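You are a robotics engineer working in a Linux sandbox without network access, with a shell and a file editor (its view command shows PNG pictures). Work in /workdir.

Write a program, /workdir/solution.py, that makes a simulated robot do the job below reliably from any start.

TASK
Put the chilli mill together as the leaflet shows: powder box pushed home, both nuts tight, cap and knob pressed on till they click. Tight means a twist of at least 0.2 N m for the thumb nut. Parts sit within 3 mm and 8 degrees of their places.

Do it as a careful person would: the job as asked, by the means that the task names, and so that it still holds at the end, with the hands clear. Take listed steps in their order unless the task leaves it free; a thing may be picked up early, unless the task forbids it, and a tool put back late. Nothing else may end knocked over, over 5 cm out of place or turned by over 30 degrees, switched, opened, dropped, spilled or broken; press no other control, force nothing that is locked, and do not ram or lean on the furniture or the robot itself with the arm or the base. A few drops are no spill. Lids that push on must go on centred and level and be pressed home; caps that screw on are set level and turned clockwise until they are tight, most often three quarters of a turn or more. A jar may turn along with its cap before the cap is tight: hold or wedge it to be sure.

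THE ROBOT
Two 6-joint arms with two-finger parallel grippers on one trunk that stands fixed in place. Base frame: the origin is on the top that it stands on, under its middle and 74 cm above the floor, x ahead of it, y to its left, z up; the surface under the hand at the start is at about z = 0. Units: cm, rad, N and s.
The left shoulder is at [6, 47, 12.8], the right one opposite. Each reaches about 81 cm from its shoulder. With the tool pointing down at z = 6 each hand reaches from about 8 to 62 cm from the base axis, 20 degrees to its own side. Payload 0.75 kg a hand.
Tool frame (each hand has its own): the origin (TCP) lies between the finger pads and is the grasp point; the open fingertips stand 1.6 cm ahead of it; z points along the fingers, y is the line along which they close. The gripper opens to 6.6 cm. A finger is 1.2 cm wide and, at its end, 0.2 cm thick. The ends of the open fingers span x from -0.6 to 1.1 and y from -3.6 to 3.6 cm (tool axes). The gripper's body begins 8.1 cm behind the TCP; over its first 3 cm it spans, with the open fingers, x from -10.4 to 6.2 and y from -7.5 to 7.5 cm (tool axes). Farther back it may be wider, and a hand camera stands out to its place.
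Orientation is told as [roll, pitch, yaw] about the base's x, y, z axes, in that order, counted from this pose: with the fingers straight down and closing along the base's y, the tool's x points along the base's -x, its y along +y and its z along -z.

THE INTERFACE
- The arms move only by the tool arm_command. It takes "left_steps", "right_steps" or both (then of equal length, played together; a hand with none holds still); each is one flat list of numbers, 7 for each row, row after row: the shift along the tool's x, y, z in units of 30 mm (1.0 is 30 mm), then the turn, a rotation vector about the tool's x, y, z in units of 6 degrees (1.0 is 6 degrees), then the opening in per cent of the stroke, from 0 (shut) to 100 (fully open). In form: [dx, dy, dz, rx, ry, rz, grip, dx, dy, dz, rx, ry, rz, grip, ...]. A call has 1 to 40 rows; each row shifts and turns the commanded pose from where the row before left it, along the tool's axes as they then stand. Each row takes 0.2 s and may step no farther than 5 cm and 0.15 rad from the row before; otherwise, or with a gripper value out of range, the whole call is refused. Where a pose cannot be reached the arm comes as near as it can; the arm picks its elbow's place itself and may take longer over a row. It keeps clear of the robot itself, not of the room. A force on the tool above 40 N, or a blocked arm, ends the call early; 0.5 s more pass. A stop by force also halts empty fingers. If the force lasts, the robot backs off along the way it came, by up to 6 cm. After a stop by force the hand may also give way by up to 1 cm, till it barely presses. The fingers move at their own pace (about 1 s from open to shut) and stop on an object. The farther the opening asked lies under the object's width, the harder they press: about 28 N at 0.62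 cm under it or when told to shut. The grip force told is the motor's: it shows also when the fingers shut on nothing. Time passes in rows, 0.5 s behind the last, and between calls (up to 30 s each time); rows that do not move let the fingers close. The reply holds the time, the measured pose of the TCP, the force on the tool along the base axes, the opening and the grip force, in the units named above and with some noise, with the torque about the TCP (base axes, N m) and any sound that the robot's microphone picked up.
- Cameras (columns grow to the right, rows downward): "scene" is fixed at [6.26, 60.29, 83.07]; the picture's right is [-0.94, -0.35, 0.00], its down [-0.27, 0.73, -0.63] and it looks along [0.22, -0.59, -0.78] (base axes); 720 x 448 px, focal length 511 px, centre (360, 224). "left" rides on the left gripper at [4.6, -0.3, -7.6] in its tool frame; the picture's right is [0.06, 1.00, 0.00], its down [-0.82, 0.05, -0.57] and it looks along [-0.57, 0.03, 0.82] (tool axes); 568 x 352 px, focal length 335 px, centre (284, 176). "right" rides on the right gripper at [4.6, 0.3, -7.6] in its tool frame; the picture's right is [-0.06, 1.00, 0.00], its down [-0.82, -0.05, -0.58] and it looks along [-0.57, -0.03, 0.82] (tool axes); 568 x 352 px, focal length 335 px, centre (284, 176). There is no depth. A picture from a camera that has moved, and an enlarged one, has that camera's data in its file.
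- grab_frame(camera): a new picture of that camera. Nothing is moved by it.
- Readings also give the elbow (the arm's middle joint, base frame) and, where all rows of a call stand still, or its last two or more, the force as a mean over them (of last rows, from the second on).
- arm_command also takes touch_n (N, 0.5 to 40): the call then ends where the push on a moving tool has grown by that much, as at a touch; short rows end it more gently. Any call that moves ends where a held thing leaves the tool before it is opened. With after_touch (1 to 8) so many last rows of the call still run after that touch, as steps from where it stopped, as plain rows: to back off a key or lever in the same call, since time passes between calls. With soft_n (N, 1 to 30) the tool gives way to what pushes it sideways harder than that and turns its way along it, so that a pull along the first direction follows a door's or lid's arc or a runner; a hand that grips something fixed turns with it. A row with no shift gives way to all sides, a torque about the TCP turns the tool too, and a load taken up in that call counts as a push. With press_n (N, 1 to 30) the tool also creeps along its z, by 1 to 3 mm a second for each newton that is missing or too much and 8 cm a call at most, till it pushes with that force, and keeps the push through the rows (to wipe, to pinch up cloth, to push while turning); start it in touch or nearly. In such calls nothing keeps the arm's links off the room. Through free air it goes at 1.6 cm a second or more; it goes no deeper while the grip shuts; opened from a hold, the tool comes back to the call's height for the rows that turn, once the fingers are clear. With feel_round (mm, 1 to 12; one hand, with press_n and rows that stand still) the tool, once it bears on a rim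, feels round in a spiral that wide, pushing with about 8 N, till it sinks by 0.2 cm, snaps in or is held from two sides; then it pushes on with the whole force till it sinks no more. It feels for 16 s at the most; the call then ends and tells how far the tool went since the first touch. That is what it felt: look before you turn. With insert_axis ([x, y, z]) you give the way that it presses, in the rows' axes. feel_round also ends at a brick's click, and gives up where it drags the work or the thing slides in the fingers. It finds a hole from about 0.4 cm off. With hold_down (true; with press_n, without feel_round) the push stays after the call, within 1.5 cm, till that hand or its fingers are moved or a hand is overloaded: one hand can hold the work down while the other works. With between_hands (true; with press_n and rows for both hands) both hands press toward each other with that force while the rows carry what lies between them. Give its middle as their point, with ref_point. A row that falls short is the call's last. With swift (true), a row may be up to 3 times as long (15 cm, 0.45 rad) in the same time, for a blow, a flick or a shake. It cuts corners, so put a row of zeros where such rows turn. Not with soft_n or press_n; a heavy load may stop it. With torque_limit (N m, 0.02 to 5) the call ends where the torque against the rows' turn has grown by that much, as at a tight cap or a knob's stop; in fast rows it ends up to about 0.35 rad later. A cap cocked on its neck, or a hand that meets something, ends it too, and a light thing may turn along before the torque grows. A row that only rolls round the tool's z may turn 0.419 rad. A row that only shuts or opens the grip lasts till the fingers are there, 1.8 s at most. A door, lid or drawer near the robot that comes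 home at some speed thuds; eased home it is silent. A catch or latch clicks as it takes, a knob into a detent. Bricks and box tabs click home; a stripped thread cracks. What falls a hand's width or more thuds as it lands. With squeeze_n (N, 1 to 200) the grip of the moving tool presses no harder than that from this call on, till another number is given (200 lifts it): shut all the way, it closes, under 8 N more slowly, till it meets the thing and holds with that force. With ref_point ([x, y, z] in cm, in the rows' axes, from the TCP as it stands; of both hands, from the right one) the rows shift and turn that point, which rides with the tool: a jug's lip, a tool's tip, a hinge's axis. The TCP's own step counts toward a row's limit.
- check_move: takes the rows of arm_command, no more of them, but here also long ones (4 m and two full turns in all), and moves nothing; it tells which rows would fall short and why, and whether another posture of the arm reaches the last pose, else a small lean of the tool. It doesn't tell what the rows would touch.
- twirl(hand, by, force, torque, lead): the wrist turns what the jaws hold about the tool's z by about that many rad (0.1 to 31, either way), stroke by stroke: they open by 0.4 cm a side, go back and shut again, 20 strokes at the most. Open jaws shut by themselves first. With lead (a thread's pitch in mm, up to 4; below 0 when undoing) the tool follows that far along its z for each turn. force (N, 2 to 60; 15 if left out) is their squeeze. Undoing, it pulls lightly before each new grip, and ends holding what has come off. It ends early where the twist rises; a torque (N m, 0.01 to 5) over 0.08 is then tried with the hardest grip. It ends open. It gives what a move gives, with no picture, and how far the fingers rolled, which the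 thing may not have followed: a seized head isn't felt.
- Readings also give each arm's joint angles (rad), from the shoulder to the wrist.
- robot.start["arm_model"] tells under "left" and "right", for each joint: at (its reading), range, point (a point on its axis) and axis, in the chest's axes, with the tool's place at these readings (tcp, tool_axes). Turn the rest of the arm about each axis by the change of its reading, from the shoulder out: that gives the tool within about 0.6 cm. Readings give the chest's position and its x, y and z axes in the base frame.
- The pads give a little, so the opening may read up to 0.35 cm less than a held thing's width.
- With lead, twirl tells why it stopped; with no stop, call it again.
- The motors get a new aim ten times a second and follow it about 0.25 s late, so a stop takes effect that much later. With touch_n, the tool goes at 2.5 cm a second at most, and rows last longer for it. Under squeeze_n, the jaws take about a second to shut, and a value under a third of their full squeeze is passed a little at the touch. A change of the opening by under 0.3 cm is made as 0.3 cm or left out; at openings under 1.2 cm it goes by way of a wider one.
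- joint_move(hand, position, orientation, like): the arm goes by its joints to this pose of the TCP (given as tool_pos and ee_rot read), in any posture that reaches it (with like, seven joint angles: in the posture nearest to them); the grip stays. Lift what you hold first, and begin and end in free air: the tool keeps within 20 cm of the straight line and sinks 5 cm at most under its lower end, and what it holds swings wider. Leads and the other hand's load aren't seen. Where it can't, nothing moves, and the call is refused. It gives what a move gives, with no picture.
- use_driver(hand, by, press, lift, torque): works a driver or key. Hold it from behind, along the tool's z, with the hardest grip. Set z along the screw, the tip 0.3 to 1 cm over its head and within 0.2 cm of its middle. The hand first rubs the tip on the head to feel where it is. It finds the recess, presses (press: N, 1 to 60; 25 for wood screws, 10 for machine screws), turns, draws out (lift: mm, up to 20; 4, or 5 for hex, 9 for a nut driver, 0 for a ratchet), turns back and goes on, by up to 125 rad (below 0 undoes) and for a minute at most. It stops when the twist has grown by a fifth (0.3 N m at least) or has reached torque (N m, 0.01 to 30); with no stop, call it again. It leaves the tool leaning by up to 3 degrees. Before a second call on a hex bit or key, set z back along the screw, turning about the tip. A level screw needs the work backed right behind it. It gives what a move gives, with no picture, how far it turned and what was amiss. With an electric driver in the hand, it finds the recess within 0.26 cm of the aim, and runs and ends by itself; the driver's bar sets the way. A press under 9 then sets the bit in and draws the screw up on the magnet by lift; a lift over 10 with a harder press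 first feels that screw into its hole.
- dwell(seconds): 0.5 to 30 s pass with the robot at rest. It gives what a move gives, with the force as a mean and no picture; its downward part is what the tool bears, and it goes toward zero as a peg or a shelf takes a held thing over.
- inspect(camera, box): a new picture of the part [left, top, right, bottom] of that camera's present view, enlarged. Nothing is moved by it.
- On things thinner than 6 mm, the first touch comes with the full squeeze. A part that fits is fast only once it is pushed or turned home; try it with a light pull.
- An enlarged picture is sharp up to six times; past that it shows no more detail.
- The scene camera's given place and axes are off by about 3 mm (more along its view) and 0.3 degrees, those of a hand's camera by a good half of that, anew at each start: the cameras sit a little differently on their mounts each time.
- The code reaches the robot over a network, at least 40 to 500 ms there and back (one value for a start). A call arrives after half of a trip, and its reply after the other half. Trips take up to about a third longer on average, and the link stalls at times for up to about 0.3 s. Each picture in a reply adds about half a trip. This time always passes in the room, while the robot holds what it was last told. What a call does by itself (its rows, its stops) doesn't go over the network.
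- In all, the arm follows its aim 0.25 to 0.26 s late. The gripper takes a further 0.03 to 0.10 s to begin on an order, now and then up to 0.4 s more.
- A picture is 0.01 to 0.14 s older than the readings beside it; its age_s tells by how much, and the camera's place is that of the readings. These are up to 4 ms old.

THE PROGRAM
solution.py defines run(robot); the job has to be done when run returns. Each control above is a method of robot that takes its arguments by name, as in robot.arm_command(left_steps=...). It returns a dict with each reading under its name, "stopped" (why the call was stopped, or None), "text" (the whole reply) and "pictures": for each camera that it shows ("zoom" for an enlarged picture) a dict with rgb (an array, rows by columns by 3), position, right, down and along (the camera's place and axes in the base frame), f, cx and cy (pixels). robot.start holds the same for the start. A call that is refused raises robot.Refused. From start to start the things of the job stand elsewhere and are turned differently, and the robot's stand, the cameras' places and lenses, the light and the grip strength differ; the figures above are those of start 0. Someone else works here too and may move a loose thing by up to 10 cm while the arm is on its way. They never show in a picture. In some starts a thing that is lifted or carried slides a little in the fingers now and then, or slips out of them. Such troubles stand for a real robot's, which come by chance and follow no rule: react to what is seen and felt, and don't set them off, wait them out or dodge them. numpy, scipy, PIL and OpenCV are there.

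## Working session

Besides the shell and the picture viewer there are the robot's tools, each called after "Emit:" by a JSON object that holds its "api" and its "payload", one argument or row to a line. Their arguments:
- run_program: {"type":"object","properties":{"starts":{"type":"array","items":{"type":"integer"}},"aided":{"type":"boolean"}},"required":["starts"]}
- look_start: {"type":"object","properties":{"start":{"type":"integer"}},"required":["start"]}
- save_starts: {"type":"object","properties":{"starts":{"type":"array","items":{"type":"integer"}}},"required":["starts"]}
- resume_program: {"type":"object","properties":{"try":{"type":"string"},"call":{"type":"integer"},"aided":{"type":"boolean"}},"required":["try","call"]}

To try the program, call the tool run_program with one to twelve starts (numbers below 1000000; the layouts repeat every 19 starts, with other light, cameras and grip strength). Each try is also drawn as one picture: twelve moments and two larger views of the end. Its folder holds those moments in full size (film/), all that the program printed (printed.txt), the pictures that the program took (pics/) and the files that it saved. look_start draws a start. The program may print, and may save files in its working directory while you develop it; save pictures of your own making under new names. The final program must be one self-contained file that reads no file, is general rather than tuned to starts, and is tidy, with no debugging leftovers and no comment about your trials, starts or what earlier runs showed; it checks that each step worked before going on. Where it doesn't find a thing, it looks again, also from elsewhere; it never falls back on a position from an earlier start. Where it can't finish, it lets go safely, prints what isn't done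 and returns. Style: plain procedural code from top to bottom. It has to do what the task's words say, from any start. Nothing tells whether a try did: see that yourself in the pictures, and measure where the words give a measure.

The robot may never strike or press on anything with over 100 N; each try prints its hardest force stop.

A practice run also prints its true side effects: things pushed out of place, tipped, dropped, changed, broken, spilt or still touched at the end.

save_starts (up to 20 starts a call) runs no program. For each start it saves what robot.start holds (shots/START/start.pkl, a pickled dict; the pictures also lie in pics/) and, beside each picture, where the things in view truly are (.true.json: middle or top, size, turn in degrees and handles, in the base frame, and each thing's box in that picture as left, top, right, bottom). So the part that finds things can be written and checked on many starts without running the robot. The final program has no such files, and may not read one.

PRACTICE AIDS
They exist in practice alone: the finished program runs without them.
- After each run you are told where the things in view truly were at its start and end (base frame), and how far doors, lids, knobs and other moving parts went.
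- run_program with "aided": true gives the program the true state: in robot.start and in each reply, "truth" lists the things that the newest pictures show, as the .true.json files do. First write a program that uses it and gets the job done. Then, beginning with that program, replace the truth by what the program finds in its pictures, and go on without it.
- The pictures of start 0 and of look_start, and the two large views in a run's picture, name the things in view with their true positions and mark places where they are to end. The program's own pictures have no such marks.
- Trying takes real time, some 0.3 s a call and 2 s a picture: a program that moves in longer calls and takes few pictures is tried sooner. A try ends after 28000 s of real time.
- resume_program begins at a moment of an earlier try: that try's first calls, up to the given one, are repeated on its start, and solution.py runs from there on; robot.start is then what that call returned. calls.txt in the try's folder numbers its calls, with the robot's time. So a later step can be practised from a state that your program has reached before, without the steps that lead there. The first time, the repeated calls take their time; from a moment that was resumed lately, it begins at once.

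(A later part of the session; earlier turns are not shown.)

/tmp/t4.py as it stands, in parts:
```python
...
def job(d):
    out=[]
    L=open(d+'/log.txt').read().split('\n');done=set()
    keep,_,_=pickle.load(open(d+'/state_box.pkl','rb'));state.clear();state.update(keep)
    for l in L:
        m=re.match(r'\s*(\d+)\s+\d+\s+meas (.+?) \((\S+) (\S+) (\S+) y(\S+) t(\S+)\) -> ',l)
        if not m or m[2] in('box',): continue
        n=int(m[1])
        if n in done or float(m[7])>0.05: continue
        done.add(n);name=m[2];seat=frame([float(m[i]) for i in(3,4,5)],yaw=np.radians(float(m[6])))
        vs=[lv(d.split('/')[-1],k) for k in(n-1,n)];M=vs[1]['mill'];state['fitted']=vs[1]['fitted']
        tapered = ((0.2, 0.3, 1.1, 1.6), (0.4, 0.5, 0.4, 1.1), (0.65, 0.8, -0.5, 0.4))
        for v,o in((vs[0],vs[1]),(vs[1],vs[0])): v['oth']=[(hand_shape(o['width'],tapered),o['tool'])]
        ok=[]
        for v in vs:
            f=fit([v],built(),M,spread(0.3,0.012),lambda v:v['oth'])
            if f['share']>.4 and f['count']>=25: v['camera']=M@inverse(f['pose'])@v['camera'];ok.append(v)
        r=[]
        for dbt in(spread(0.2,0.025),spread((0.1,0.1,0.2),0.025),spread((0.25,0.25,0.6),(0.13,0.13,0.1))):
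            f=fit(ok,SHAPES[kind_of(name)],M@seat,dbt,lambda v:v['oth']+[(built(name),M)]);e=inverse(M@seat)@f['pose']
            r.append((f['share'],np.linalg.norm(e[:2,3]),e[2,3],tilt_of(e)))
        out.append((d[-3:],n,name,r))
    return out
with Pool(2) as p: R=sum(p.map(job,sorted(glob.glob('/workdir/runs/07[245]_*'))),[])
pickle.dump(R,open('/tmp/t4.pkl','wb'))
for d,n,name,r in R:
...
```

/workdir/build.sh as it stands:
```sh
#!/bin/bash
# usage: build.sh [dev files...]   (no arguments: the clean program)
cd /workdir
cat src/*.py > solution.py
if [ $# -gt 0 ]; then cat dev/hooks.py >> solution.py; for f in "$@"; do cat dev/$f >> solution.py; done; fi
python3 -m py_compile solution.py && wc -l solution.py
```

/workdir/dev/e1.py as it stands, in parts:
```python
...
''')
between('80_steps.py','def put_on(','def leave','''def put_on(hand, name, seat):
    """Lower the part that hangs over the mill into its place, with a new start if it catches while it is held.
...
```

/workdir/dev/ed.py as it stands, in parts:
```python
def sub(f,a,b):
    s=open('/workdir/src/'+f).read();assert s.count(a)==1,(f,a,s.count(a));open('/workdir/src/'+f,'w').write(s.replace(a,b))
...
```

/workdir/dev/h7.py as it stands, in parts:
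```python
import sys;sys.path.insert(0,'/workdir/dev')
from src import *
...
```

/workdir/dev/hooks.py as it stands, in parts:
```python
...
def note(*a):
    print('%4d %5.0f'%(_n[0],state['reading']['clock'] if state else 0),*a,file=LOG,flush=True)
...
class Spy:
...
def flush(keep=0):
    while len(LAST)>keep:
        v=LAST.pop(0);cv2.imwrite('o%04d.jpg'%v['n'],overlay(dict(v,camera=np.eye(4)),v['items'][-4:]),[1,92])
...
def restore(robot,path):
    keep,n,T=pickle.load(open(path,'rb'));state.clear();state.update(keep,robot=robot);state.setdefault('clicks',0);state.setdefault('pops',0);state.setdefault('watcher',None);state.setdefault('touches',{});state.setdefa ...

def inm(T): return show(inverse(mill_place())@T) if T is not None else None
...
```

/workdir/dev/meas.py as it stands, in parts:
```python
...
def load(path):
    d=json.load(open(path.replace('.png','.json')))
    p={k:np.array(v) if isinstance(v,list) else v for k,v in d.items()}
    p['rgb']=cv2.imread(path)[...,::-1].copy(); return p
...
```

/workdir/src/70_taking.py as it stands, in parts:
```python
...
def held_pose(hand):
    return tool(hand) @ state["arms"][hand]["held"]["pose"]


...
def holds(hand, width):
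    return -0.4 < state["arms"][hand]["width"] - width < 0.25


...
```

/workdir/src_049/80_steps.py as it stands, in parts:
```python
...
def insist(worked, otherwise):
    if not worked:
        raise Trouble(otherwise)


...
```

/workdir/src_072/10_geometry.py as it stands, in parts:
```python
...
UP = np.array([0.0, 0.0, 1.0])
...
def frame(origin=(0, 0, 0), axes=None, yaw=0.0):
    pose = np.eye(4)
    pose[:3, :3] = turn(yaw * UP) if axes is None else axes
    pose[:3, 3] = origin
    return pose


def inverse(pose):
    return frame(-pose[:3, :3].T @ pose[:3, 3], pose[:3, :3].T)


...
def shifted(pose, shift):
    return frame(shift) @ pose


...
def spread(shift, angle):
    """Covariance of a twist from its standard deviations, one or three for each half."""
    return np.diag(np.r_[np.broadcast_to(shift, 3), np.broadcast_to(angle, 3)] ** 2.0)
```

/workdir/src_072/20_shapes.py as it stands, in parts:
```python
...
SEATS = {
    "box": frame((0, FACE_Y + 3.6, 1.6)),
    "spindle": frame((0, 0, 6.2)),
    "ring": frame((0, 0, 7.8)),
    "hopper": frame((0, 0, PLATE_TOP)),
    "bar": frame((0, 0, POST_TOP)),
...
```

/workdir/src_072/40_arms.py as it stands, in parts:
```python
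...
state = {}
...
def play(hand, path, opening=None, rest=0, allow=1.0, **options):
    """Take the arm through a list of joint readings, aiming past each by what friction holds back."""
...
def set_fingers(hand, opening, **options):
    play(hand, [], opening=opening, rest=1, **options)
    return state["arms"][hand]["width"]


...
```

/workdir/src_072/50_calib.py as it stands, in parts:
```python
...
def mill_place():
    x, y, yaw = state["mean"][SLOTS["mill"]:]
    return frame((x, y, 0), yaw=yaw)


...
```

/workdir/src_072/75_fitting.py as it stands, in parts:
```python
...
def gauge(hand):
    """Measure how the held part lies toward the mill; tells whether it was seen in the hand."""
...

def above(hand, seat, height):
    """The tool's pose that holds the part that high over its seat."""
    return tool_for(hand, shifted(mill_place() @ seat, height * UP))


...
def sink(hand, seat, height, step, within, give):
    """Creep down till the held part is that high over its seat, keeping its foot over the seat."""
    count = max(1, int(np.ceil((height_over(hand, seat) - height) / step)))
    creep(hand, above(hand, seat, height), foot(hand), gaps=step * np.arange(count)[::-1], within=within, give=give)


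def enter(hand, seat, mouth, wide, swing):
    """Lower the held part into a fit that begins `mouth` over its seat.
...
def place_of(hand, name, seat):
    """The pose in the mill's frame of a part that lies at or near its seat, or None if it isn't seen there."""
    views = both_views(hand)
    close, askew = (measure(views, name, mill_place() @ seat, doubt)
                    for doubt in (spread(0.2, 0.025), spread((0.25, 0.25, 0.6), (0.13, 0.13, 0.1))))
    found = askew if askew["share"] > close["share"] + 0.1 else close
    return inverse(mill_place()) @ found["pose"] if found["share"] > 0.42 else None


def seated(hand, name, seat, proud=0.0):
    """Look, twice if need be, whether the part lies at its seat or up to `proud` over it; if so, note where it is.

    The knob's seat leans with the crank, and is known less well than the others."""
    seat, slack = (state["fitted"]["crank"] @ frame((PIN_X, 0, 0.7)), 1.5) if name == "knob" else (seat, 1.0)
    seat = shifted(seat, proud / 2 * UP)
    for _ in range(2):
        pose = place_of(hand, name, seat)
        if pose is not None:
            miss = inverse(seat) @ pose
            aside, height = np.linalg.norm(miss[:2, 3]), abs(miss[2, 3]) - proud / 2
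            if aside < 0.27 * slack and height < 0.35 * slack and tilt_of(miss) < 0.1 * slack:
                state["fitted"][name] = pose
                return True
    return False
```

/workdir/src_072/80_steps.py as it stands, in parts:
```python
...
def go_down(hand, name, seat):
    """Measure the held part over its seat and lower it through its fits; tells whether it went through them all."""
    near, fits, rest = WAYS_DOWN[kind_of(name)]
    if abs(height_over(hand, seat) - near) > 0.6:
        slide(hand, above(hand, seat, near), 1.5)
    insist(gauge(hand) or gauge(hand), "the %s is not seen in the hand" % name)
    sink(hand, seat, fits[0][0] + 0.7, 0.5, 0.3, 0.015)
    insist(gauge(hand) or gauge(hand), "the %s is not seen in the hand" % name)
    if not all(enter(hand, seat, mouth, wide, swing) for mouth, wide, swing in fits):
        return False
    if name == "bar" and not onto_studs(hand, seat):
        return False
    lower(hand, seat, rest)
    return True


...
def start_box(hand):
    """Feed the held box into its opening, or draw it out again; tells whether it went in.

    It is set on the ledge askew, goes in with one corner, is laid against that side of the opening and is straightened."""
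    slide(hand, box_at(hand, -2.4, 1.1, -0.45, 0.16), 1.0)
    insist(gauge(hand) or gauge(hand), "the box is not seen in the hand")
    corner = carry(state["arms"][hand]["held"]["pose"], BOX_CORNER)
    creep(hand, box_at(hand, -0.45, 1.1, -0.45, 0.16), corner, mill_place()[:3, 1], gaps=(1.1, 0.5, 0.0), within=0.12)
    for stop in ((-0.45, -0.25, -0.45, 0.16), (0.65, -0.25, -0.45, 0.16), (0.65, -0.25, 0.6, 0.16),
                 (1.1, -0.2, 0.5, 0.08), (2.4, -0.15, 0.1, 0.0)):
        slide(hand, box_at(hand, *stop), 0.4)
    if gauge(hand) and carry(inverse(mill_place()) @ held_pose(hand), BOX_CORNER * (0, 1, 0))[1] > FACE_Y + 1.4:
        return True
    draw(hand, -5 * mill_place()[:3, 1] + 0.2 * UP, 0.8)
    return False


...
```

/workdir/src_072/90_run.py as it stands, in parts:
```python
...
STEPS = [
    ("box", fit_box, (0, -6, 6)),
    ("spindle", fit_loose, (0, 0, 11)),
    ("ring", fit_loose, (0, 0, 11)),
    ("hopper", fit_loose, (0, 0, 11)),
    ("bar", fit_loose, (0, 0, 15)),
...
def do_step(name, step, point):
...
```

```bash
cd /workdir; python3 - <<'EOF'
import pickle,numpy as np
R=pickle.load(open('/tmp/t4.pkl','rb'))
by={}
for d,n,name,r in R:
    f=r[2] if r[2][0]>r[1][0]+.1 else r[1]
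    by.setdefault(name,[]).append((*f,r[2][0]>r[1][0]+.1))
for k,v in by.items():
    v=np.array(v,float);print('%-11s n%2d share min %.2f med %.2f | aside med %.2f max %.2f | z %.2f..%.2f | tilt max %.3f | askew %d'%(k,len(v),v[:,0].min(),np.median(v[:,0]),np.median(v[:,1]),v[:,1].max(),v[:,2].min(),v[:,2].max(),v[:,3].max(),v[:,4].sum()))
EOF
grep -h "meas knob" runs/07[245]_*/log.txt | cut -c1-120 | awk 'NR%2==1' | head -40
```

```text
spindle     n15 share min 0.67 med 0.72 | aside med 0.03 max 0.05 | z 0.00..0.12 | tilt max 0.008 | askew 0
ring        n18 share min 0.58 med 0.65 | aside med 0.05 max 0.07 | z -0.50..-0.00 | tilt max 0.021 | askew 0
hopper      n15 share min 0.66 med 0.73 | aside med 0.09 max 0.14 | z -0.04..0.08 | tilt max 0.008 | askew 0
bar         n15 share min 0.80 med 0.86 | aside med 0.06 max 0.11 | z -0.02..0.11 | tilt max 0.020 | askew 0
first nut   n15 share min 0.68 med 0.79 | aside med 0.02 max 0.13 | z -0.02..0.11 | tilt max 0.012 | askew 1
second nut  n15 share min 0.69 med 0.78 | aside med 0.03 max 0.07 | z 0.00..0.12 | tilt max 0.013 | askew 0
spacer      n15 share min 0.66 med 0.82 | aside med 0.04 max 0.09 | z 0.01..0.15 | tilt max 0.014 | askew 0
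crank       n14 share min 0.52 med 0.68 | aside med 0.05 max 0.21 | z -0.04..0.11 | tilt max 0.062 | askew 0
cap         n28 share min 0.62 med 0.75 | aside med 0.12 max 0.21 | z -0.19..0.25 | tilt max 0.056 | askew 1
 826  1311   meas knob (0.03 7.04 17.42 y89.7 t2.7) -> 0.74/42 (-0.01 7.07 17.15 y89.7 t2.9)  l0.77/405 r0.61/139
 844  1348   meas knob (-0.12 7.07 16.70 y90.6 t5.1) -> 0.66/37 (-0.15 7.10 16.91 y90.6 t5.2)  l0.80/427 r0.65/229
 764  1057   meas knob (0.02 7.06 17.35 y90.0 t3.3) -> 0.54/31 (-0.00 7.04 17.21 y90.0 t3.7)  l0.75/402 r0.63/146
 783  1092   meas knob (-0.12 7.05 16.81 y91.0 t4.3) -> 0.71/42 (-0.10 7.03 17.01 y91.0 t4.6)  l0.71/392 r0.75/280
 742  1004   meas knob (-0.10 7.14 17.29 y90.9 t3.7) -> 0.66/36 (-0.07 7.15 17.12 y90.9 t3.9)  l0.69/372 r0.58/133
 760  1037   meas knob (-0.10 7.16 16.98 y91.0 t3.1) -> 0.64/37 (-0.12 7.11 17.00 y91.0 t3.6)  l0.70/383 r0.73/266
 785  1210   meas knob (0.05 7.04 17.42 y89.3 t2.8) -> 0.72/44 (0.10 7.09 17.28 y89.3 t3.0)  l0.73/388 r0.69/175
 803  1246   meas knob (0.06 7.10 16.87 y89.0 t3.8) -> 0.71/42 (0.12 7.03 17.05 y89.0 t4.1)  l0.72/392 r0.71/266
 783  1132   meas knob (-0.23 7.10 17.30 y91.6 t4.3) -> 0.71/40 (-0.21 7.11 17.11 y91.6 t4.3)  l0.75/398 r0.66/151
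 801  1165   meas knob (-0.21 7.13 17.01 y91.5 t3.4) -> 0.67/40 (-0.21 7.05 16.99 y91.4 t4.0)  l0.70/380 r0.77/287
 802  1008   meas knob (0.05 7.06 17.41 y89.3 t3.1) -> 0.59/32 (0.06 7.14 17.18 y89.3 t3.7)  l0.75/393 r0.68/154
 824  1042   meas knob (0.03 7.16 16.84 y89.5 t4.3) -> 0.71/42 (0.08 7.10 17.05 y89.6 t4.5)  l0.76/395 r0.69/255
 770  1018   meas knob (-0.05 7.00 17.44 y90.2 t2.9) -> 0.57/32 (-0.13 7.05 17.19 y90.2 t3.4)  l0.73/383 r0.61/146
 789  1052   meas knob (-0.21 7.00 16.98 y91.5 t3.4) -> 0.73/40 (-0.23 6.97 17.05 y91.5 t3.7)  l0.72/392 r0.76/284
 790  1067   meas knob (0.01 7.08 17.35 y90.4 t3.6) -> 0.71/38 (0.04 7.15 17.17 y90.3 t3.7)  l0.73/388 r0.60/130
 810  1102   meas knob (-0.03 7.07 16.87 y90.7 t4.3) -> 0.86/48 (0.02 7.08 17.03 y90.7 t4.5)  l0.72/390 r0.78/269
 764   972   meas knob (0.00 7.05 17.45 y89.5 t3.0) -> 0.59/36 (-0.12 7.06 17.32 y89.5 t2.7)  l0.75/399 r0.55/121
 782  1004   meas knob (-0.21 7.06 16.81 y91.2 t4.9) -> 0.68/37 (-0.21 7.08 17.05 y91.2 t5.5)  l0.77/418 r0.72/249
 789  1025   meas knob (-0.01 7.06 17.49 y89.9 t2.5) -> 0.83/45 (-0.02 7.04 17.22 y89.9 t2.6)  l0.78/415 r0.64/144
 811  1060   meas knob (-0.12 7.08 16.65 y90.8 t5.5) -> 0.70/42 (-0.05 7.04 17.00 y90.9 t5.4)  l0.77/420 r0.75/278
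 836  1052   meas knob (0.08 7.12 17.26 y89.3 t3.9) -> 0.48/28 (0.14 7.16 17.22 y89.3 t3.7)  l0.65/336 r0.64/154
 854  1085   meas knob (0.07 7.12 16.82 y89.3 t4.0) -> 0.67/39 (0.08 7.03 17.05 y89.3 t4.0)  l0.64/336 r0.67/253
1024  1717   meas knob (-0.06 7.09 17.39 y90.4 t3.4) -> 0.61/33 (-0.01 7.07 17.23 y90.4 t3.3)  l0.70/368 r0.67/160
1046  1759   meas knob (-0.07 7.06 16.75 y90.2 t5.0) -> 0.61/36 (-0.09 7.07 17.04 y90.2 t5.4)  l0.71/381 r0.79/304
 873  1170   meas knob (-0.09 7.15 17.23 y90.2 t4.1) -> 0.69/40 (-0.17 7.11 17.14 y90.2 t3.9)  l0.65/342 r0.49/104
 891  1203   meas knob (-0.23 7.04 16.82 y91.7 t4.3) -> 0.78/44 (-0.20 7.03 17.03 y91.7 t4.3)  l0.70/380 r0.66/224
 769  1118   meas knob (0.00 7.06 17.37 y90.1 t3.3) -> 0.50/27 (-0.05 7.16 17.11 y90.1 t3.7)  l0.74/388 r0.51/115
 791  1156   meas knob (-0.10 7.06 16.81 y91.1 t4.6) -> 0.57/35 (-0.08 7.07 17.00 y91.1 t4.9)  l0.75/402 r0.66/238
```

```bash
cd /workdir; head -40 runs/075_start210/log.txt | cut -c1-330 | sed -n 1,24p; sed -n 28,44p runs/075_start210/calls.txt | cut -c1-160; echo; grep -B1 -A3 "left the tool" runs/075_start212/log.txt | cut -c1-250; grep -A3 "left the tool" runs/075_start210/log.txt | cut -c1-300;  grep "screw" runs/075_start21[02]/log.txt | cut -c1-400
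```

```text
   6     8   mill l 0.86 181 s3.7 [-2.07  1.77  0.21] (30.13 1.36 0.01 y7.1 t0.1) 
   8    12   mill l 0.82 169 s3.2 [ 0.63  0.34 -0.51] (30.79 1.25 -0.08 y8.7 t0.2) 
  10    15   mill l 0.94 226 s2.8 [-0.3   0.03 -0.09] (30.09 1.53 -0.05 y-172.2 t0.3) 
  14    22   mill r 0.75 145 s2.5 [-1.3  -1.7  -1.16] (30.30 1.68 -0.00 y-172.2 t0.2) 
  16    26   mill r 0.80 168 s2.6 [-0.42  1.02  0.58] (30.40 1.90 0.07 y-172.5 t0.3) 
  18    29   mill r 0.75 188 s1.1 [ 0.05 -0.15  0.05] (30.49 1.77 0.02 y-172.5 t0.1) 
  22    39   mill l 0.97 128 s2.4 [-0.24  0.05 -0.2 ] (30.29 2.02 -0.11 y-172.2 t0.3) 
  24    41   mill l 1.03 133 s1.6 [ 0.02 -0.06 -0.1 ] (30.23 2.04 -0.07 y-172.4 t0.3) 
  31    50   mill l 1.17 95 s2.0 [ 0.31 -0.32 -0.1 ] (30.34 1.77 -0.10 y-175.1 t0.2) 
  36    55    ! arm_command {} ['stopped in row 5 (left hand): the arm was blocked; cp is now the measured one'] 'stopped in row 5 (left hand): the arm was blocked; the comm
  41    62   mill l 1.07 105 s0.6 [ 0.07  0.08 -0.05] (28.85 0.64 -0.04 y173.2 t0.2) 
  43    64   mill l 0.98 136 s0.7 [ 0.05 -0.   -0.06] (28.83 0.65 -0.05 y173.3 t0.2) 
  45    66   mill l 1.03 131 s1.1 [ 0.05 -0.11 -0.06] (28.81 0.58 -0.05 y173.2 t0.3) 
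  67    89   mill l 1.04 106 s1.4 [-0.99  0.06  0.05] (18.45 -0.69 0.04 y168.6 t0.1) 
  70   100   mill r 0.80 175 s0.4 [-0.01  0.03 -0.06] (18.50 -0.61 -0.04 y168.3 t0.1) 
  72   101   grip box (25.33 25.04 0.60 y-88.4 t0.7) None <21.55 26.85 3.55 y-88.4 t0.7> cost 0.1 crowd 0.0
  74   108     seen box (25.16 24.97 0.42 y-88.2 t0.7) 1.51 
  76   109     seen box (25.08 24.95 0.36 y-88.4 t0.8) 1.64 
  88   120   grasp box 1.0 True shut 1.01 short -0.19
  92   126   gauge box (0.85 -14.49 2.94 y9.3 t2.3) -> 0.75/129 (0.77 -14.70 3.27 y9.1 t2.1) 0.73/125 (0.75 -14.61 3.33 y8.9 t2.0)  r0.79/222
 102   139   gauge box (0.28 -9.21 1.50 y-0.6 t2.3) -> 0.82/38 (0.16 -9.24 1.47 y-0.7 t2.3) 0.83/38 (0.13 -9.25 1.48 y-1.3 t2.5)  r0.78/219
 102   139   start_box True
 118   162   meas box (-0.00 -1.90 1.60 y0.0 t0.0) -> 0.44/40 (-0.01 -1.89 1.60 y0.1 t0.0)  r0.80/225 l0.72/231
 118   162 == box 
28 45.1 s arm_command
29 46.8 s arm_command
30 49.6 s arm_command
31 49.7 s grab_frame
32 52.8 s arm_command
33 52.8 s grab_frame
34 54.9 s arm_command
35 54.9 s grab_frame
36 56.7 s arm_command
37 56.7 s grab_frame
38 58.6 s arm_command
39 59.6 s arm_command
40 61.8 s arm_command
41 61.8 s grab_frame
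42 63.8 s arm_command
43 63.9 s grab_frame
44 65.7 s arm_command

  24    39   mill l 0.89 107 s1.5 [ 0.12 -0.01 -0.1 ] (31.58 2.26 -0.08 y-57.7 t0.2) 
  40    60    ! arm_command {} ['stopped in row 8 (left hand): the held thing left the tool; cp is now the measured one'] 'stopped in row 8 (left hand): the held thing left the tool;
  41    63   mill l 1.19 46 s3.3 [ 1.4   0.49 -0.06] (21.58 3.31 -0.04 y-122.7 t0.1) 
  45    69   mill l 1.03 85 s0.5 [-0.07 -0.04 -0.04] (21.55 3.24 -0.03 y-122.3 t0.2) 
  47    72   mill l 0.92 121 s0.7 [ 0.06  0.07 -0.03] (21.62 3.30 -0.02 y-122.2 t0.1) 
--
 478   607   grasp second nut 2.6 True shut 2.47 short -0.06
 479   607    ! arm_command {} ['stopped in row 5 (right hand): the held thing left the tool; cp is now the measured one'] 'stopped in row 5 (right hand): the held thing left the tool
 479   609 TROUBLE <run_path>.Trouble: the right arm was stopped on its way: stopped in row 5 (right hand): the held thing left the tool; the commanded pose is now the measured one
 484   616   spot nut (24.4 -16.4 0.3 roll -0.00 pitch -0.00 xyaw -0) 0.0:2.28 1.6:1.46 3.1:2.08 []
 490   633   grip second nut (24.43 -16.29 0.37 y0.0 t0.3) [] <24.42 -16.30 2.27 y22.5 t0.3> cost 0.1 crowd 0.0
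 492   639     seen nut (24.39 -16.37 0.30 y0.0 t0.2) 2.47 
--
 584   765     seen nut (14.35 0.37 14.67 y0.0 t0.2) 2.37 
 588   768    ! arm_command {'squeeze_n': 14, 'torque_limit': 0.12} ['stopped in row 9 (right hand): the held thing left the tool; cp is now the measured one'] 'stopped in row 9 (right hand): the held thing left the tool
 593   777     seen nut (13.94 1.34 14.62 y-0.0 t0.1) 2.05 
 605   789   screw 0.35 5.39:0.06 z17.3 5.40:0.07/14 z17.0 5.41:0.06/11 z17.0 5.40:0.04/13 z16.9 5.39:0.05/11 z16.8 5.39:0.08/13 z16.7 5.40:0.00/13 z16.6 5.40:-0.01S/19 z17.2 0.04:0.19/25 0.04:0.28 0.04:0.31 0.04:0.33 0.04:0.32 0.04:0.37
 609   794   mill l 0.71 358 s12.6 [-0.41  0.57 -0.03] (19.40 -0.01 -0.03 y167.2 t0.2) 
 451   565    ! arm_command {'squeeze_n': 14, 'torque_limit': 0.12} ['stopped in row 11 (right hand): the held thing left the tool; cp is now the measured one'] 'stopped in row 11 (right hand): the held thing left the too
 455   573     seen nut (24.05 -1.92 14.61 y-0.0 t0.1) 2.37 
 470   588   screw 0.32 5.38:0.06 z17.1 5.40:0.02/12 z17.0 5.40:0.04/12 z17.1 5.39:0.03/11 z17.1 5.40:0.04/12 z17.1 5.40:0.07/12 z16.6 5.40:0.04/12 z17.0 5.39:-0.06S/25 z17.2 0.04:0.28/32 0.04:0.34 0.04:0.29 0.04:0.25 0.04:0.25 0.04:0.23 0.04:0.15 0.04:0.11 0.04:0.06 0.04:0.06 0.04:0.16 0.04:0.19
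 476   593   meas first nut (-5.60 -0.00 14.55 y135.0 t0.0) -> 0.86/77 (-5.62 0.00 14.54 y135.0 t0.7)  l0.61/295 r0.72/118
runs/075_start210/log.txt: 470   588   screw 0.32 5.38:0.06 z17.1 5.40:0.02/12 z17.0 5.40:0.04/12 z17.1 5.39:0.03/11 z17.1 5.40:0.04/12 z17.1 5.40:0.07/12 z16.6 5.40:0.04/12 z17.0 5.39:-0.06S/25 z17.2 0.04:0.28/32 0.04:0.34 0.04:0.29 0.04:0.25 0.04:0.25 0.04:0.23 0.04:0.15 0.04:0.11 0.04:0.06 0.04:0.06 0.04:0.16 0.04:0.19
runs/075_start210/log.txt: 610   770   screw 0.33 5.42:-0.03 z17.5 5.40:0.02/12 z17.2 5.40:0.03/12 z17.0 5.40:0.03/12 z17.0 5.39:0.07/11 z16.8 5.40:0.03/12 z16.8 5.40:0.04/12 z16.7 5.40:0.04/12 z16.8 5.40:0.01S/10 z16.5 0.04:0.32/32 0.04:0.30 0.04:0.20 0.04:0.18 0.04:0.16 0.04:0.11 0.04:0.11 0.04:0.01 0.04:0.20 0.04:0.27 0.04:0.30 0.04:0.35
runs/075_start212/log.txt: 458   584   screw 0.30 5.42:-0.02 z17.3 5.39:0.03/13 z17.1 5.38:0.03/13 z16.7 5.40:0.05/14 z16.9 5.39:0.04/13 z17.0 5.40:0.05/14 z16.6 5.39:0.03/13 z16.5 5.39:-0.05S/12 z16.5 0.04:0.16/24 0.04:0.25 0.04:0.28 0.04:0.27 0.04:0.28 0.04:0.29 0.04:0.31 0.04:0.25 0.04:0.06 0.04:0.11 0.04:0.14 0.04:0.17
runs/075_start212/log.txt: 605   789   screw 0.35 5.39:0.06 z17.3 5.40:0.07/14 z17.0 5.41:0.06/11 z17.0 5.40:0.04/13 z16.9 5.39:0.05/11 z16.8 5.39:0.08/13 z16.7 5.40:0.00/13 z16.6 5.40:-0.01S/19 z17.2 0.04:0.19/25 0.04:0.28 0.04:0.31 0.04:0.33 0.04:0.32 0.04:0.37
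```

```bash
cd /workdir; python3 - <<'EOF'
s=open('/tmp/t4.py').read()
s=s.replace("done.add(n);name=m[2];seat=frame([float(m[i]) for i in(3,4,5)],yaw=np.radians(float(m[6])))",
"done.add(n);order=list(SEATS);prev=m[2];name=order[order.index(prev)+1]\n        if prev in done: continue\n        done.add(prev);seat=shifted(SEATS[name],(0.4 if name in('cap',) else 0)*UP)")
s=s.replace("state['fitted']=vs[1]['fitted']","state['fitted']=dict(vs[1]['fitted']);state['fitted'].setdefault(prev,SEATS[prev])")
s=s.replace("for dbt in(spread(0.2,0.025),spread","for dbt in(spread")
s=s[:s.index("pickle.dump(R")]+'''
by={}
for d,n,name,r in R:
    f=r[1] if r[1][0]>r[0][0]+.1 else r[0]
    by.setdefault(name,[]).append(f)
    if f[0]>.38: print(d,n,name,' | '.join('%.2f a%.2f z%.2f t%.2f'%x for x in r))
for k,v in by.items(): v=np.array(v);print(k,len(v),'share med %.2f max %.2f'%(np.median(v[:,0]),v[:,0].max()))
'''
open('/tmp/t5.py','w').write(s)
EOF
OMP_NUM_THREADS=1 OPENBLAS_NUM_THREADS=1 timeout 560 python3 /tmp/t5.py
```

```text
200 158 ring 0.72 a0.06 z-1.23 t0.01 | 0.73 a0.06 z-1.25 t0.01
200 455 second nut 0.16 a0.04 z-0.20 t0.00 | 0.59 a0.20 z1.06 t0.40
200 712 cap 0.20 a0.04 z0.35 t0.01 | 0.42 a0.10 z1.29 t0.10
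201 165 ring 0.34 a0.09 z-0.71 t0.01 | 0.61 a0.03 z-1.25 t0.02
201 258 bar 0.29 a0.04 z0.62 t0.05 | 0.41 a0.32 z1.12 t0.34
201 644 cap 0.31 a0.11 z-0.28 t0.00 | 0.41 a0.67 z-0.01 t0.15
202 146 ring 0.63 a0.04 z-1.24 t0.01 | 0.66 a0.03 z-1.26 t0.01
202 416 second nut 0.11 a0.00 z-0.05 t0.00 | 0.40 a0.12 z-1.18 t0.08
202 627 cap 0.19 a0.08 z0.26 t0.00 | 0.43 a0.10 z1.45 t0.10
203 147 ring 0.68 a0.07 z-1.23 t0.00 | 0.67 a0.03 z-1.27 t0.01
203 248 bar 0.18 a0.04 z0.06 t0.01 | 0.39 a0.11 z2.17 t0.30
203 371 first nut 0.19 a0.09 z-0.23 t0.01 | 0.49 a0.10 z-1.38 t0.02
203 488 second nut 0.18 a0.03 z-0.18 t0.00 | 0.59 a0.11 z1.39 t0.41
203 616 spacer 0.17 a0.03 z0.24 t0.01 | 0.46 a0.34 z1.23 t0.08
204 151 ring 0.56 a0.03 z-1.22 t0.01 | 0.55 a0.03 z-1.26 t0.02
204 424 second nut 0.13 a0.03 z-0.21 t0.00 | 0.45 a0.16 z-1.18 t0.13
204 545 spacer 0.15 a0.03 z0.20 t0.00 | 0.41 a0.38 z-0.07 t0.24
205 140 ring 0.83 a0.03 z-1.24 t0.01 | 0.84 a0.02 z-1.27 t0.01
205 249 bar 0.17 a0.05 z-0.17 t0.02 | 0.45 a0.05 z1.79 t0.32
205 305 first nut 0.20 a0.08 z-0.24 t0.01 | 0.44 a0.08 z-1.37 t0.02
205 670 cap 0.23 a0.03 z0.34 t0.01 | 0.46 a0.13 z1.29 t0.08
206 155 ring 0.62 a0.04 z-1.24 t0.02 | 0.63 a0.03 z-1.25 t0.02
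206 481 second nut 0.16 a0.04 z-0.26 t0.01 | 0.60 a0.13 z0.85 t0.43
206 690 cap 0.33 a0.22 z-0.09 t0.01 | 0.48 a0.28 z-0.01 t0.10
207 150 ring 0.73 a0.07 z-1.22 t0.00 | 0.70 a0.07 z-1.24 t0.01
207 237 bar 0.20 a0.04 z-0.08 t0.01 | 0.45 a0.42 z1.27 t0.34
207 291 first nut 0.16 a0.17 z0.04 t0.01 | 0.47 a0.18 z-1.17 t0.09
208 161 ring 0.64 a0.05 z-1.22 t0.01 | 0.65 a0.04 z-1.24 t0.01
208 246 bar 0.17 a0.06 z-0.15 t0.01 | 0.43 a0.21 z1.99 t0.30
208 434 second nut 0.13 a0.01 z-0.08 t0.00 | 0.41 a0.12 z-1.11 t0.10
208 671 cap 0.23 a0.22 z0.42 t0.01 | 0.40 a0.27 z1.05 t0.12
215 164 ring 0.33 a0.09 z-0.35 t0.01 | 0.69 a0.05 z-1.26 t0.01
215 304 first nut 0.17 a0.04 z-0.21 t0.00 | 0.38 a0.14 z-1.16 t0.11
215 425 second nut 0.17 a0.04 z-0.25 t0.00 | 0.50 a0.09 z1.11 t0.34
209 143 ring 0.67 a0.07 z-1.23 t0.00 | 0.68 a0.06 z-1.25 t0.01
209 311 first nut 0.21 a0.06 z-0.27 t0.00 | 0.46 a0.02 z-1.39 t0.02
209 550 spacer 0.15 a0.02 z0.29 t0.00 | 0.43 a0.48 z1.43 t0.15
209 678 cap 0.27 a0.06 z0.36 t0.01 | 0.48 a0.30 z0.43 t0.14
209 728 knob 0.13 a0.17 z0.26 t0.02 | 0.39 a0.28 z0.68 t0.12
210 163 ring 0.73 a0.03 z-1.22 t0.01 | 0.75 a0.02 z-1.27 t0.02
210 476 second nut 0.12 a0.02 z-0.14 t0.00 | 0.42 a0.11 z-1.29 t0.03
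211 166 ring 0.72 a0.06 z-1.23 t0.00 | 0.78 a0.05 z-1.26 t0.00
211 423 bar 0.15 a0.03 z-0.14 t0.02 | 0.51 a0.21 z1.81 t0.32
212 186 ring 0.71 a0.02 z-1.23 t0.01 | 0.77 a0.02 z-1.28 t0.02
212 331 first nut 0.26 a0.10 z-0.19 t0.01 | 0.42 a0.13 z-1.36 t0.02
212 610 spacer 0.16 a0.07 z0.22 t0.01 | 0.50 a0.55 z1.39 t0.08
213 141 ring 0.65 a0.04 z-1.22 t0.01 | 0.63 a0.04 z-1.25 t0.01
213 224 bar 0.14 a0.05 z-0.10 t0.00 | 0.44 a0.09 z1.92 t0.33
213 391 second nut 0.12 a0.02 z-0.07 t0.00 | 0.42 a0.17 z-0.79 t0.30
ring 15 share med 0.68 max 0.83
hopper 15 share med 0.17 max 0.28
bar 15 share med 0.37 max 0.51
first nut 15 share med 0.37 max 0.49
second nut 15 share med 0.41 max 0.60
spacer 15 share med 0.32 max 0.50
crank 15 share med 0.19 max 0.32
cap 14 share med 0.39 max 0.48
knob 14 share med 0.21 max 0.39
```

```bash
cd /workdir; rm -rf src_075; cp -r src src_075; cat > /tmp/e.py <<'EOF'
import sys
sys.path.insert(0,'/workdir/dev')
from ed import *
sub('75_fitting.py','''                    for doubt in (spread(0.2, 0.025), spread((0.25, 0.25, 0.6), (0.13, 0.13, 0.1))))
    found = askew if askew["share"] > close["share"] + 0.1 else close
    return inverse(mill_place()) @ found["pose"] if found["share"] > 0.42 else None
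''','''                    for doubt in (spread((0.1, 0.1, 0.2), 0.025), spread((0.25, 0.25, 0.6), (0.13, 0.13, 0.1))))
    found = askew if askew["share"] > close["share"] + 0.1 else close
    possible = found["pose"][2, 3] > SEATS[name][2, 3] - 0.7
    return inverse(mill_place()) @ found["pose"] if found["share"] > 0.42 and possible else None
''')
sub('75_fitting.py','aside < 0.27 * slack','aside < 0.3 * slack')
sub('75_fitting.py','''def above(hand, seat, height):''','''def still_held(hand):
    """Whether the part is still in the fingers; if so, it has to be seen there and is measured."""
    held = state["arms"][hand]["held"]
    if not holds(hand, held["width"]):
        return False
    insist(gauge(hand) or gauge(hand), "the %s is not seen in the hand" % held["name"])
    return True


def above(hand, seat, height):''')
sub('80_steps.py','''    insist(gauge(hand) or gauge(hand), "the %s is not seen in the hand" % name)
    sink(hand, seat, fits[0][0] + 0.7, 0.5, 0.3, 0.015)
    insist(gauge(hand) or gauge(hand), "the %s is not seen in the hand" % name)
    if not all(enter(hand, seat, mouth, wide, swing) for mouth, wide, swing in fits):
''','''    if not still_held(hand):
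        return False
    sink(hand, seat, fits[0][0] + 0.7, 0.5, 0.3, 0.015)
    if not (still_held(hand) and all(enter(hand, seat, mouth, wide, swing) for mouth, wide, swing in fits)):
''')
sub('80_steps.py','''    insist(gauge(hand) or gauge(hand), "the box is not seen in the hand")
''','''    insist(still_held(hand), "the box has slipped from the fingers")
''')
EOF
python3 /tmp/e.py; cat dev/d3.py | head -40; grep "==" runs/075_start213/log.txt | tr '\n' ' '
```

```text
# drops in the carry, as the natural slips
DROPS={};ARMED=[None];RNG=[None]
_tk=take
def take(h,name):
    s=_tk(h,name)
    if DROPS.get(name): DROPS[name]-=1;ARMED[0]=h
    return s
_fo=follow
def follow(h,poses,**k):
    if ARMED[0]!=h or len(poses)<6: return _fo(h,poses,**k)
    ARMED[0]=None;A=state['arms'][h];name=A['held']['name']
    cut=int(np.clip(round(RNG[0].uniform(.15,.65)*len(poses)),2,len(poses)-2));poses=poses[:cut+2]
    robot=state['robot'];opening=min(100,100*(A['width']+1.2)/STROKE)
    class Open:
        def arm_command(s,**a):
            r=np.array(a[h+'_steps']).reshape(-1,7);r[-3:,6]=opening;a[h+'_steps']=[float(x) for x in r.ravel()]
            return robot.arm_command(**a)
    state['robot']=Open()
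    try: _fo(h,poses,**k)
    finally: state['robot']=robot
    note('#### DROP',name,'at',show(tool(h)));set_fingers(h,0)
    raise Trouble('dropped')
_st=study
def study(h,k,place,*a):
    P,m=_st(h,k,place,*a);note('  study',k,place[:2],'%.2f'%m,pose_txt(P),truth(k));return P,m
_run3=run
def run(robot):
    rng=RNG[0]=np.random.default_rng(int(abs(robot.start['left_tool_pos'][1])*100)+SEED)
    for n in ALWAYS+list(rng.choice(SOME,COUNT,replace=False)): DROPS[n]=DROPS.get(n,0)+1
    print(DROPS);_run3(robot)
SEED=0;ALWAYS=['spacer','cap'];SOME=['first nut','second nut','knob','crank','bar'];COUNT=2
  98   156 == box   141   212 == spindle   182   269 == ring   224   326 == hopper   274   395 == bar   391   570 == first nut   514   750 == second nut   563   810 == spacer   658   973 == crank   729  1066 == cap   791  1156 == knob  
```

```bash
cd /workdir; cat > dev/x4.py <<'EOF'
CASES=[('075_start213','spindle',141,{'ring':1,'hopper':2,'bar':2}),('075_start213','second_nut',514,{'spacer':2,'crank':2,'cap':2,'knob':2}),('075_start213','bar',274,{'first nut':2})]
DROP={}
_sh=still_held
def still_held(h):
    A=state['arms'][h];n=A['held']['name']
    if n in DROP:
        DROP[n]-=1
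        if DROP[n]==0:
            del DROP[n];note('#### DROP',n,inm(held_pose(h)));set_fingers(h,A['width']+.8);play(h,[],rest=2)
            global holds
            keep=holds;count=[2]
            def fake(*a):
                global holds
                count[0]-=1
                if not count[0]: holds=keep
                return False
            holds=fake
    return _sh(h)
def run(robot):
  try:
    robot=Spy(robot)
    def off(c):
        t=float(open('/workdir/runs/%s/calls.txt'%c[0]).read().split('\n')[c[2]-1].split()[1]);return abs(t-robot.start['clock'])
    tr,tag,call,drops=min(CASES,key=off);DROP.update(drops)
    restore(robot,'/workdir/runs/%s/state_%s.pkl'%(tr,tag));note('RESUMED',tr)
    global search_for
    _s=search_for
    def search_for(h,k,m):
        if k in state['upset']: raise RuntimeError('would search')
        return _s(h,k,m)
    for s in STEPS:
        if s[0] in drops: do_step(*s)
  except Exception: note(traceback.format_exc())
  flush()
EOF
./build.sh x4.py
```

```text
2496 solution.py
```

Emit:
{"api": "resume_program", "payload": {
  "try": "075_start213",
  "call": 141,
  "aided": true
}}

```text
start 213: the program ran to its end; ended at 411 s after 143 calls; force stops 0; side effects: none; picture: runs/076_start213/film.png
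truly, at the start (base frame, cm): chilli mill middle [36.8, -1.7, 7.9], turned -114.0 degrees; powder box middle [29.6, 19.5, 2.4], turned -88.0 degrees; burr spindle middle [43.8, 17.5, 7.5], turned -88.0 degrees; ring burr middle [28.4, 31.5, 1.5], turned -88.0 degrees; brass hopper middle [40.9, 30.4, 2.8], turned -88.0 degrees; red bridge bar middle [45.4, -24.8, 1.6], turned -92.0 degrees; white spacer middle [29.1, -32.2, 1.4], turned -92.0 degrees; black crank middle [46.7, -37.6, 2.3], turned -165.0 degrees; thumb nut middle [29.6, -19.2, 1.1], turned -92.0 degrees; thumb nut middle [29.3, -25.7, 1.1], turned -92.0 degrees; domed cap middle [28.9, -38.2, 1.4], turned -92.0 degrees; wooden crank knob middle [38.4, -37.5, 2.2], turned -92.0 degrees; burr tray middle [35.5, 27.2, 1.2], turned -88.0 degrees; crank tray middle [36.7, -29.4, 0.7], turned -92.0 degrees; leaflet middle [62.6, -3.0, 13.3], turned -90.0 degrees
truly, at the end (base frame, cm): chilli mill middle [19.0, -0.9, 7.9], turned 164.0 degrees; powder box middle [19.5, 1.1, 3.5], turned 164.0 degrees; burr spindle middle [19.0, -0.9, 12.8], turned -106.0 degrees; ring burr middle [19.0, -1.0, 8.8], turned 84.0 degrees; brass hopper middle [19.0, -1.0, 10.9], turned 134.0 degrees; red bridge bar middle [19.0, -1.0, 14.2], turned 164.0 degrees; white spacer middle [29.1, -32.2, 1.4], turned -92.0 degrees; black crank middle [46.7, -37.6, 2.3], turned -165.0 degrees; thumb nut middle [29.5, -19.2, 1.1], turned -92.0 degrees; thumb nut middle [29.3, -25.7, 1.1], turned -92.0 degrees; domed cap middle [28.9, -38.2, 1.4], turned -92.0 degrees; wooden crank knob middle [38.4, -37.5, 2.2], turned -92.0 degrees; burr tray middle [35.5, 27.2, 1.2], turned -88.0 degrees; crank tray middle [36.7, -29.4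, 0.7], turned -92.0 degrees; leaflet middle [62.6, -3.0, 13.3], turned -90.0 degrees
```

Emit:
{"api": "resume_program", "payload": {
  "try": "075_start213",
  "call": 514,
  "aided": true
}}

```text
start 213: the program ran to its end; ended at 829 s after 47 calls; force stops 2, the hardest at 55 N; side effects: none; picture: runs/077_start213/film.png
truly, at the start (base frame, cm): chilli mill middle [36.8, -1.7, 7.9], turned -114.0 degrees; powder box middle [29.6, 19.5, 2.4], turned -88.0 degrees; burr spindle middle [43.8, 17.5, 7.5], turned -88.0 degrees; ring burr middle [28.4, 31.5, 1.5], turned -88.0 degrees; brass hopper middle [40.9, 30.4, 2.8], turned -88.0 degrees; red bridge bar middle [45.4, -24.8, 1.6], turned -92.0 degrees; white spacer middle [29.1, -32.2, 1.4], turned -92.0 degrees; black crank middle [46.7, -37.6, 2.3], turned -165.0 degrees; thumb nut middle [29.6, -19.2, 1.1], turned -92.0 degrees; thumb nut middle [29.3, -25.7, 1.1], turned -92.0 degrees; domed cap middle [28.9, -38.2, 1.4], turned -92.0 degrees; wooden crank knob middle [38.4, -37.5, 2.2], turned -92.0 degrees; burr tray middle [35.5, 27.2, 1.2], turned -88.0 degrees; crank tray middle [36.7, -29.4, 0.7], turned -92.0 degrees; leaflet middle [62.6, -3.0, 13.3], turned -90.0 degrees
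truly, at the end (base frame, cm): chilli mill middle [19.2, -1.1, 7.9], turned 153.0 degrees; powder box middle [20.1, 0.8, 3.5], turned 154.0 degrees; burr spindle middle [19.1, -1.2, 12.8], turned -117.0 degrees; ring burr middle [19.2, -1.1, 8.8], turned 89.0 degrees; brass hopper middle [38.0, 27.9, 2.8], turned -84.0 degrees; red bridge bar middle [8.2, -10.8, 0.4], turned 168.0 degrees; white spacer middle [19.1, -1.1, 10.7], turned -107.0 degrees; black crank middle [46.7, -37.6, 2.3], turned -165.0 degrees; thumb nut middle [29.6, -19.2, 1.1], turned -92.0 degrees; thumb nut middle [27.2, 0.1, 9.2], turned 86.0 degrees; domed cap middle [28.9, -38.2, 1.4], turned -92.0 degrees; wooden crank knob middle [38.4, -37.5, 2.2], turned -92.0 degrees; burr tray middle [35.5, 27.2, 1.2], turned -88.0 degrees; leaflet middle [62.6, -3.0, 13.3], turned -90.0 degrees; crank tray middle [36.7, -29.4, 0.7], turned -92.0 degrees
```

```bash
cd /workdir; for r in 076 077; do echo $r; grep -E "==|DROP|TROUBLE|  ! |meas|grasp|AGAIN|LIFT|Error" runs/${r}_start213/log.txt | cut -c1-190; done
```

```text
076
 155   232   grasp ring 4.2 True shut 4.06 short -0.05
 159   245 #### DROP ring (-0.05 0.10 11.50 y22.5 t0.2)
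 167   253   meas ring (0.00 0.00 7.80 y22.5 t0.0) -> 0.79/52 (-0.03 0.02 7.78 y22.5 t1.3) REL [0. 0.] y-81 t0 z[7.7, 9.8] r0.74/291 l0.80/183
 167   253   meas ring (0.00 0.00 7.80 y22.5 t0.0) -> 0.74/43 (-0.05 -0.34 7.59 y22.5 t1.0) REL [0. 0.] y-81 t0 z[7.7, 9.8] r0.74/291 l0.80/183
 167   253 == ring REL [0. 0.] y-81 t0 z[7.7, 9.8]
 181   275   grasp hopper 0.25 True shut 0.29 short 0.05
 193   294 #### DROP hopper (-0.05 -0.08 10.60 y45.5 t0.5)
 201   302   meas hopper (0.00 0.00 8.60 y45.0 t0.0) -> 0.63/132 (-0.04 -0.01 8.60 y45.0 t0.4) REL [-0.03  0.1 ] y-30 t0 z[8.5, 13.3] r0.59/258 l0.57/131
 201   302   meas hopper (0.00 0.00 8.60 y45.0 t0.0) -> 0.64/134 (-0.04 -0.01 8.60 y45.0 t0.4) REL [-0.03  0.1 ] y-30 t0 z[8.5, 13.3] r0.59/258 l0.57/131
 201   302 == hopper REL [-0.03  0.1 ] y-30 t0 z[8.5, 13.3]
 218   331   grasp bar 2.4 True shut 2.35 short 0.02
 225   343 #### DROP bar (-0.02 -0.03 20.32 y179.8 t0.6)
 233   351   meas bar (0.00 0.00 13.85 y180.0 t0.0) -> 0.27/60 (0.01 0.19 14.17 y178.8 t0.7) REL [0.08 0.44] y0 t11 z[15.4, 16.5] l0.72/271 r0.47/95
 233   351   meas bar (0.00 0.00 13.85 y180.0 t0.0) -> 0.88/190 (0.08 0.35 15.77 y-179.7 t10.3) REL [0.08 0.44] y0 t11 z[15.4, 16.5] l0.72/271 r0.47/95
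 235   351   meas bar (0.00 0.00 13.85 y180.0 t0.0) -> 0.29/64 (-0.01 0.18 14.18 y178.8 t0.6) REL [0.08 0.44] y0 t11 z[15.4, 16.5] l0.72/275 r0.45/90
 235   351   meas bar (0.00 0.00 13.85 y180.0 t0.0) -> 0.89/192 (0.07 0.35 15.77 y-179.8 t10.2) REL [0.08 0.44] y0 t11 z[15.4, 16.5] l0.72/275 r0.45/90
 237   351   meas bar (0.00 0.00 14.35 y180.0 t0.0) -> 0.32/75 (-0.02 0.33 14.88 y178.4 t0.7) REL [0.08 0.44] y0 t11 z[15.4, 16.5] l0.73/278 r0.44/89
 237   351   meas bar (0.00 0.00 14.35 y180.0 t0.0) -> 0.88/190 (0.08 0.35 15.77 y-179.7 t10.2) REL [0.08 0.44] y0 t11 z[15.4, 16.5] l0.73/278 r0.44/89
 237   351   AGAIN
 246   367   LIFTOFF
 284   410   meas bar (0.00 0.00 13.85 y180.0 t0.0) -> 0.88/198 (0.03 0.03 13.92 y179.8 t0.1) REL [-0.03  0.1 ] y0 t0 z[13.8, 14.5] l0.62/228 r0.50/133
 284   410   meas bar (0.00 0.00 13.85 y180.0 t0.0) -> 0.87/198 (0.03 0.03 13.92 y179.8 t0.1) REL [-0.03  0.1 ] y0 t0 z[13.8, 14.5] l0.62/228 r0.50/133
 284   410 == bar REL [-0.03  0.1 ] y0 t0 z[13.8, 14.5]
077
 532   794   grasp spacer 1.9 True shut 1.68 short -0.26
 539   804 #### DROP spacer (0.10 -0.04 20.30 y157.3 t0.6)
 547   812   meas spacer (0.00 0.00 14.55 y157.5 t0.0) -> 0.00/0 (0.00 0.00 14.55 y157.5 t0.0) REL [0.09 0.05] y100 t0 z[9.7, 11.7] 
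 547   812   meas spacer (0.00 0.00 14.55 y157.5 t0.0) -> 0.00/0 (0.00 0.00 14.55 y157.5 t0.0) REL [0.09 0.05] y100 t0 z[9.7, 11.7] 
 549   812   meas spacer (0.00 0.00 14.55 y157.5 t0.0) -> 0.00/0 (0.00 0.00 14.55 y157.5 t0.0) REL [0.09 0.05] y100 t0 z[9.7, 11.7] 
 549   812   meas spacer (0.00 0.00 14.55 y157.5 t0.0) -> 0.00/0 (0.00 0.00 14.55 y157.5 t0.0) REL [0.09 0.05] y100 t0 z[9.7, 11.7] 
 551   812   meas spacer (0.00 0.00 15.05 y157.5 t0.0) -> 0.00/0 (0.00 0.00 15.05 y157.5 t0.0) REL [0.09 0.05] y100 t0 z[9.7, 11.7] 
 551   812   meas spacer (0.00 0.00 15.05 y157.5 t0.0) -> 0.00/0 (0.00 0.00 15.05 y157.5 t0.0) REL [0.09 0.05] y100 t0 z[9.7, 11.7] 
 551   812   AGAIN
 557   823 TROUBLE <run_path>.Trouble: the spacer is not in its place
 561   828 == spacer REL [0.09 0.05] y100 t0 z[9.7, 11.7]
    if k in state['upset']: raise RuntimeError('would search')
RuntimeError: would search
```

```bash
cd /workdir; sed -i "s/^CASES=.*/CASES=[('075_start213','spindle',141,{'spacer':2,'crank':2,'cap':2,'knob':2,'second nut':2})]/; s/        if s\[0\] in drops: do_step(\*s)/        if s[0] not in state['fitted']: do_step(*s)/" dev/x4.py; sed -i "s/,'second nut':2//" dev/x4.py; ./build.sh x4.py
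```

```text
2496 solution.py
```

Emit:
{"api": "resume_program", "payload": {
  "try": "075_start213",
  "call": 141,
  "aided": true
}}

```text
start 213: the program ran to its end; ended at 1175 s after 666 calls; force stops 0; side effects: none; picture: runs/078_start213/film.png
truly, at the start (base frame, cm): chilli mill middle [36.8, -1.7, 7.9], turned -114.0 degrees; powder box middle [29.6, 19.5, 2.4], turned -88.0 degrees; burr spindle middle [43.8, 17.5, 7.5], turned -88.0 degrees; ring burr middle [28.4, 31.5, 1.5], turned -88.0 degrees; brass hopper middle [40.9, 30.4, 2.8], turned -88.0 degrees; red bridge bar middle [45.4, -24.8, 1.6], turned -92.0 degrees; white spacer middle [29.1, -32.2, 1.4], turned -92.0 degrees; black crank middle [46.7, -37.6, 2.3], turned -165.0 degrees; thumb nut middle [29.6, -19.2, 1.1], turned -92.0 degrees; thumb nut middle [29.3, -25.7, 1.1], turned -92.0 degrees; domed cap middle [28.9, -38.2, 1.4], turned -92.0 degrees; wooden crank knob middle [38.4, -37.5, 2.2], turned -92.0 degrees; burr tray middle [35.5, 27.2, 1.2], turned -88.0 degrees; crank tray middle [36.7, -29.4, 0.7], turned -92.0 degrees; leaflet middle [62.6, -3.0, 13.3], turned -90.0 degrees
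truly, at the end (base frame, cm): chilli mill middle [19.0, -1.0, 7.9], turned 164.0 degrees; powder box middle [19.5, 1.1, 3.5], turned 164.0 degrees; burr spindle middle [19.0, -1.0, 12.8], turned -16.0 degrees; ring burr middle [18.9, -1.0, 8.8], turned 96.0 degrees; brass hopper middle [18.9, -1.0, 10.9], turned 128.0 degrees; red bridge bar middle [19.0, -1.0, 14.1], turned 164.0 degrees; white spacer middle [19.0, -1.1, 15.5], turned -127.0 degrees; black crank middle [18.0, -4.5, 17.7], turned -106.0 degrees; thumb nut middle [13.6, 0.6, 15.2], turned 21.0 degrees; thumb nut middle [24.3, -2.5, 15.2], turned -157.0 degrees; domed cap middle [19.0, -1.1, 19.2], turned -129.0 degrees; wooden crank knob middle [17.0, -7.9, 18.6], turned -116.0 degrees; burr tray middle [35.5, 27.2, 1.2], turned -88.0 degrees; crank tray middle [36.7, -29.4, 0.7], turned -92.0 degrees
```

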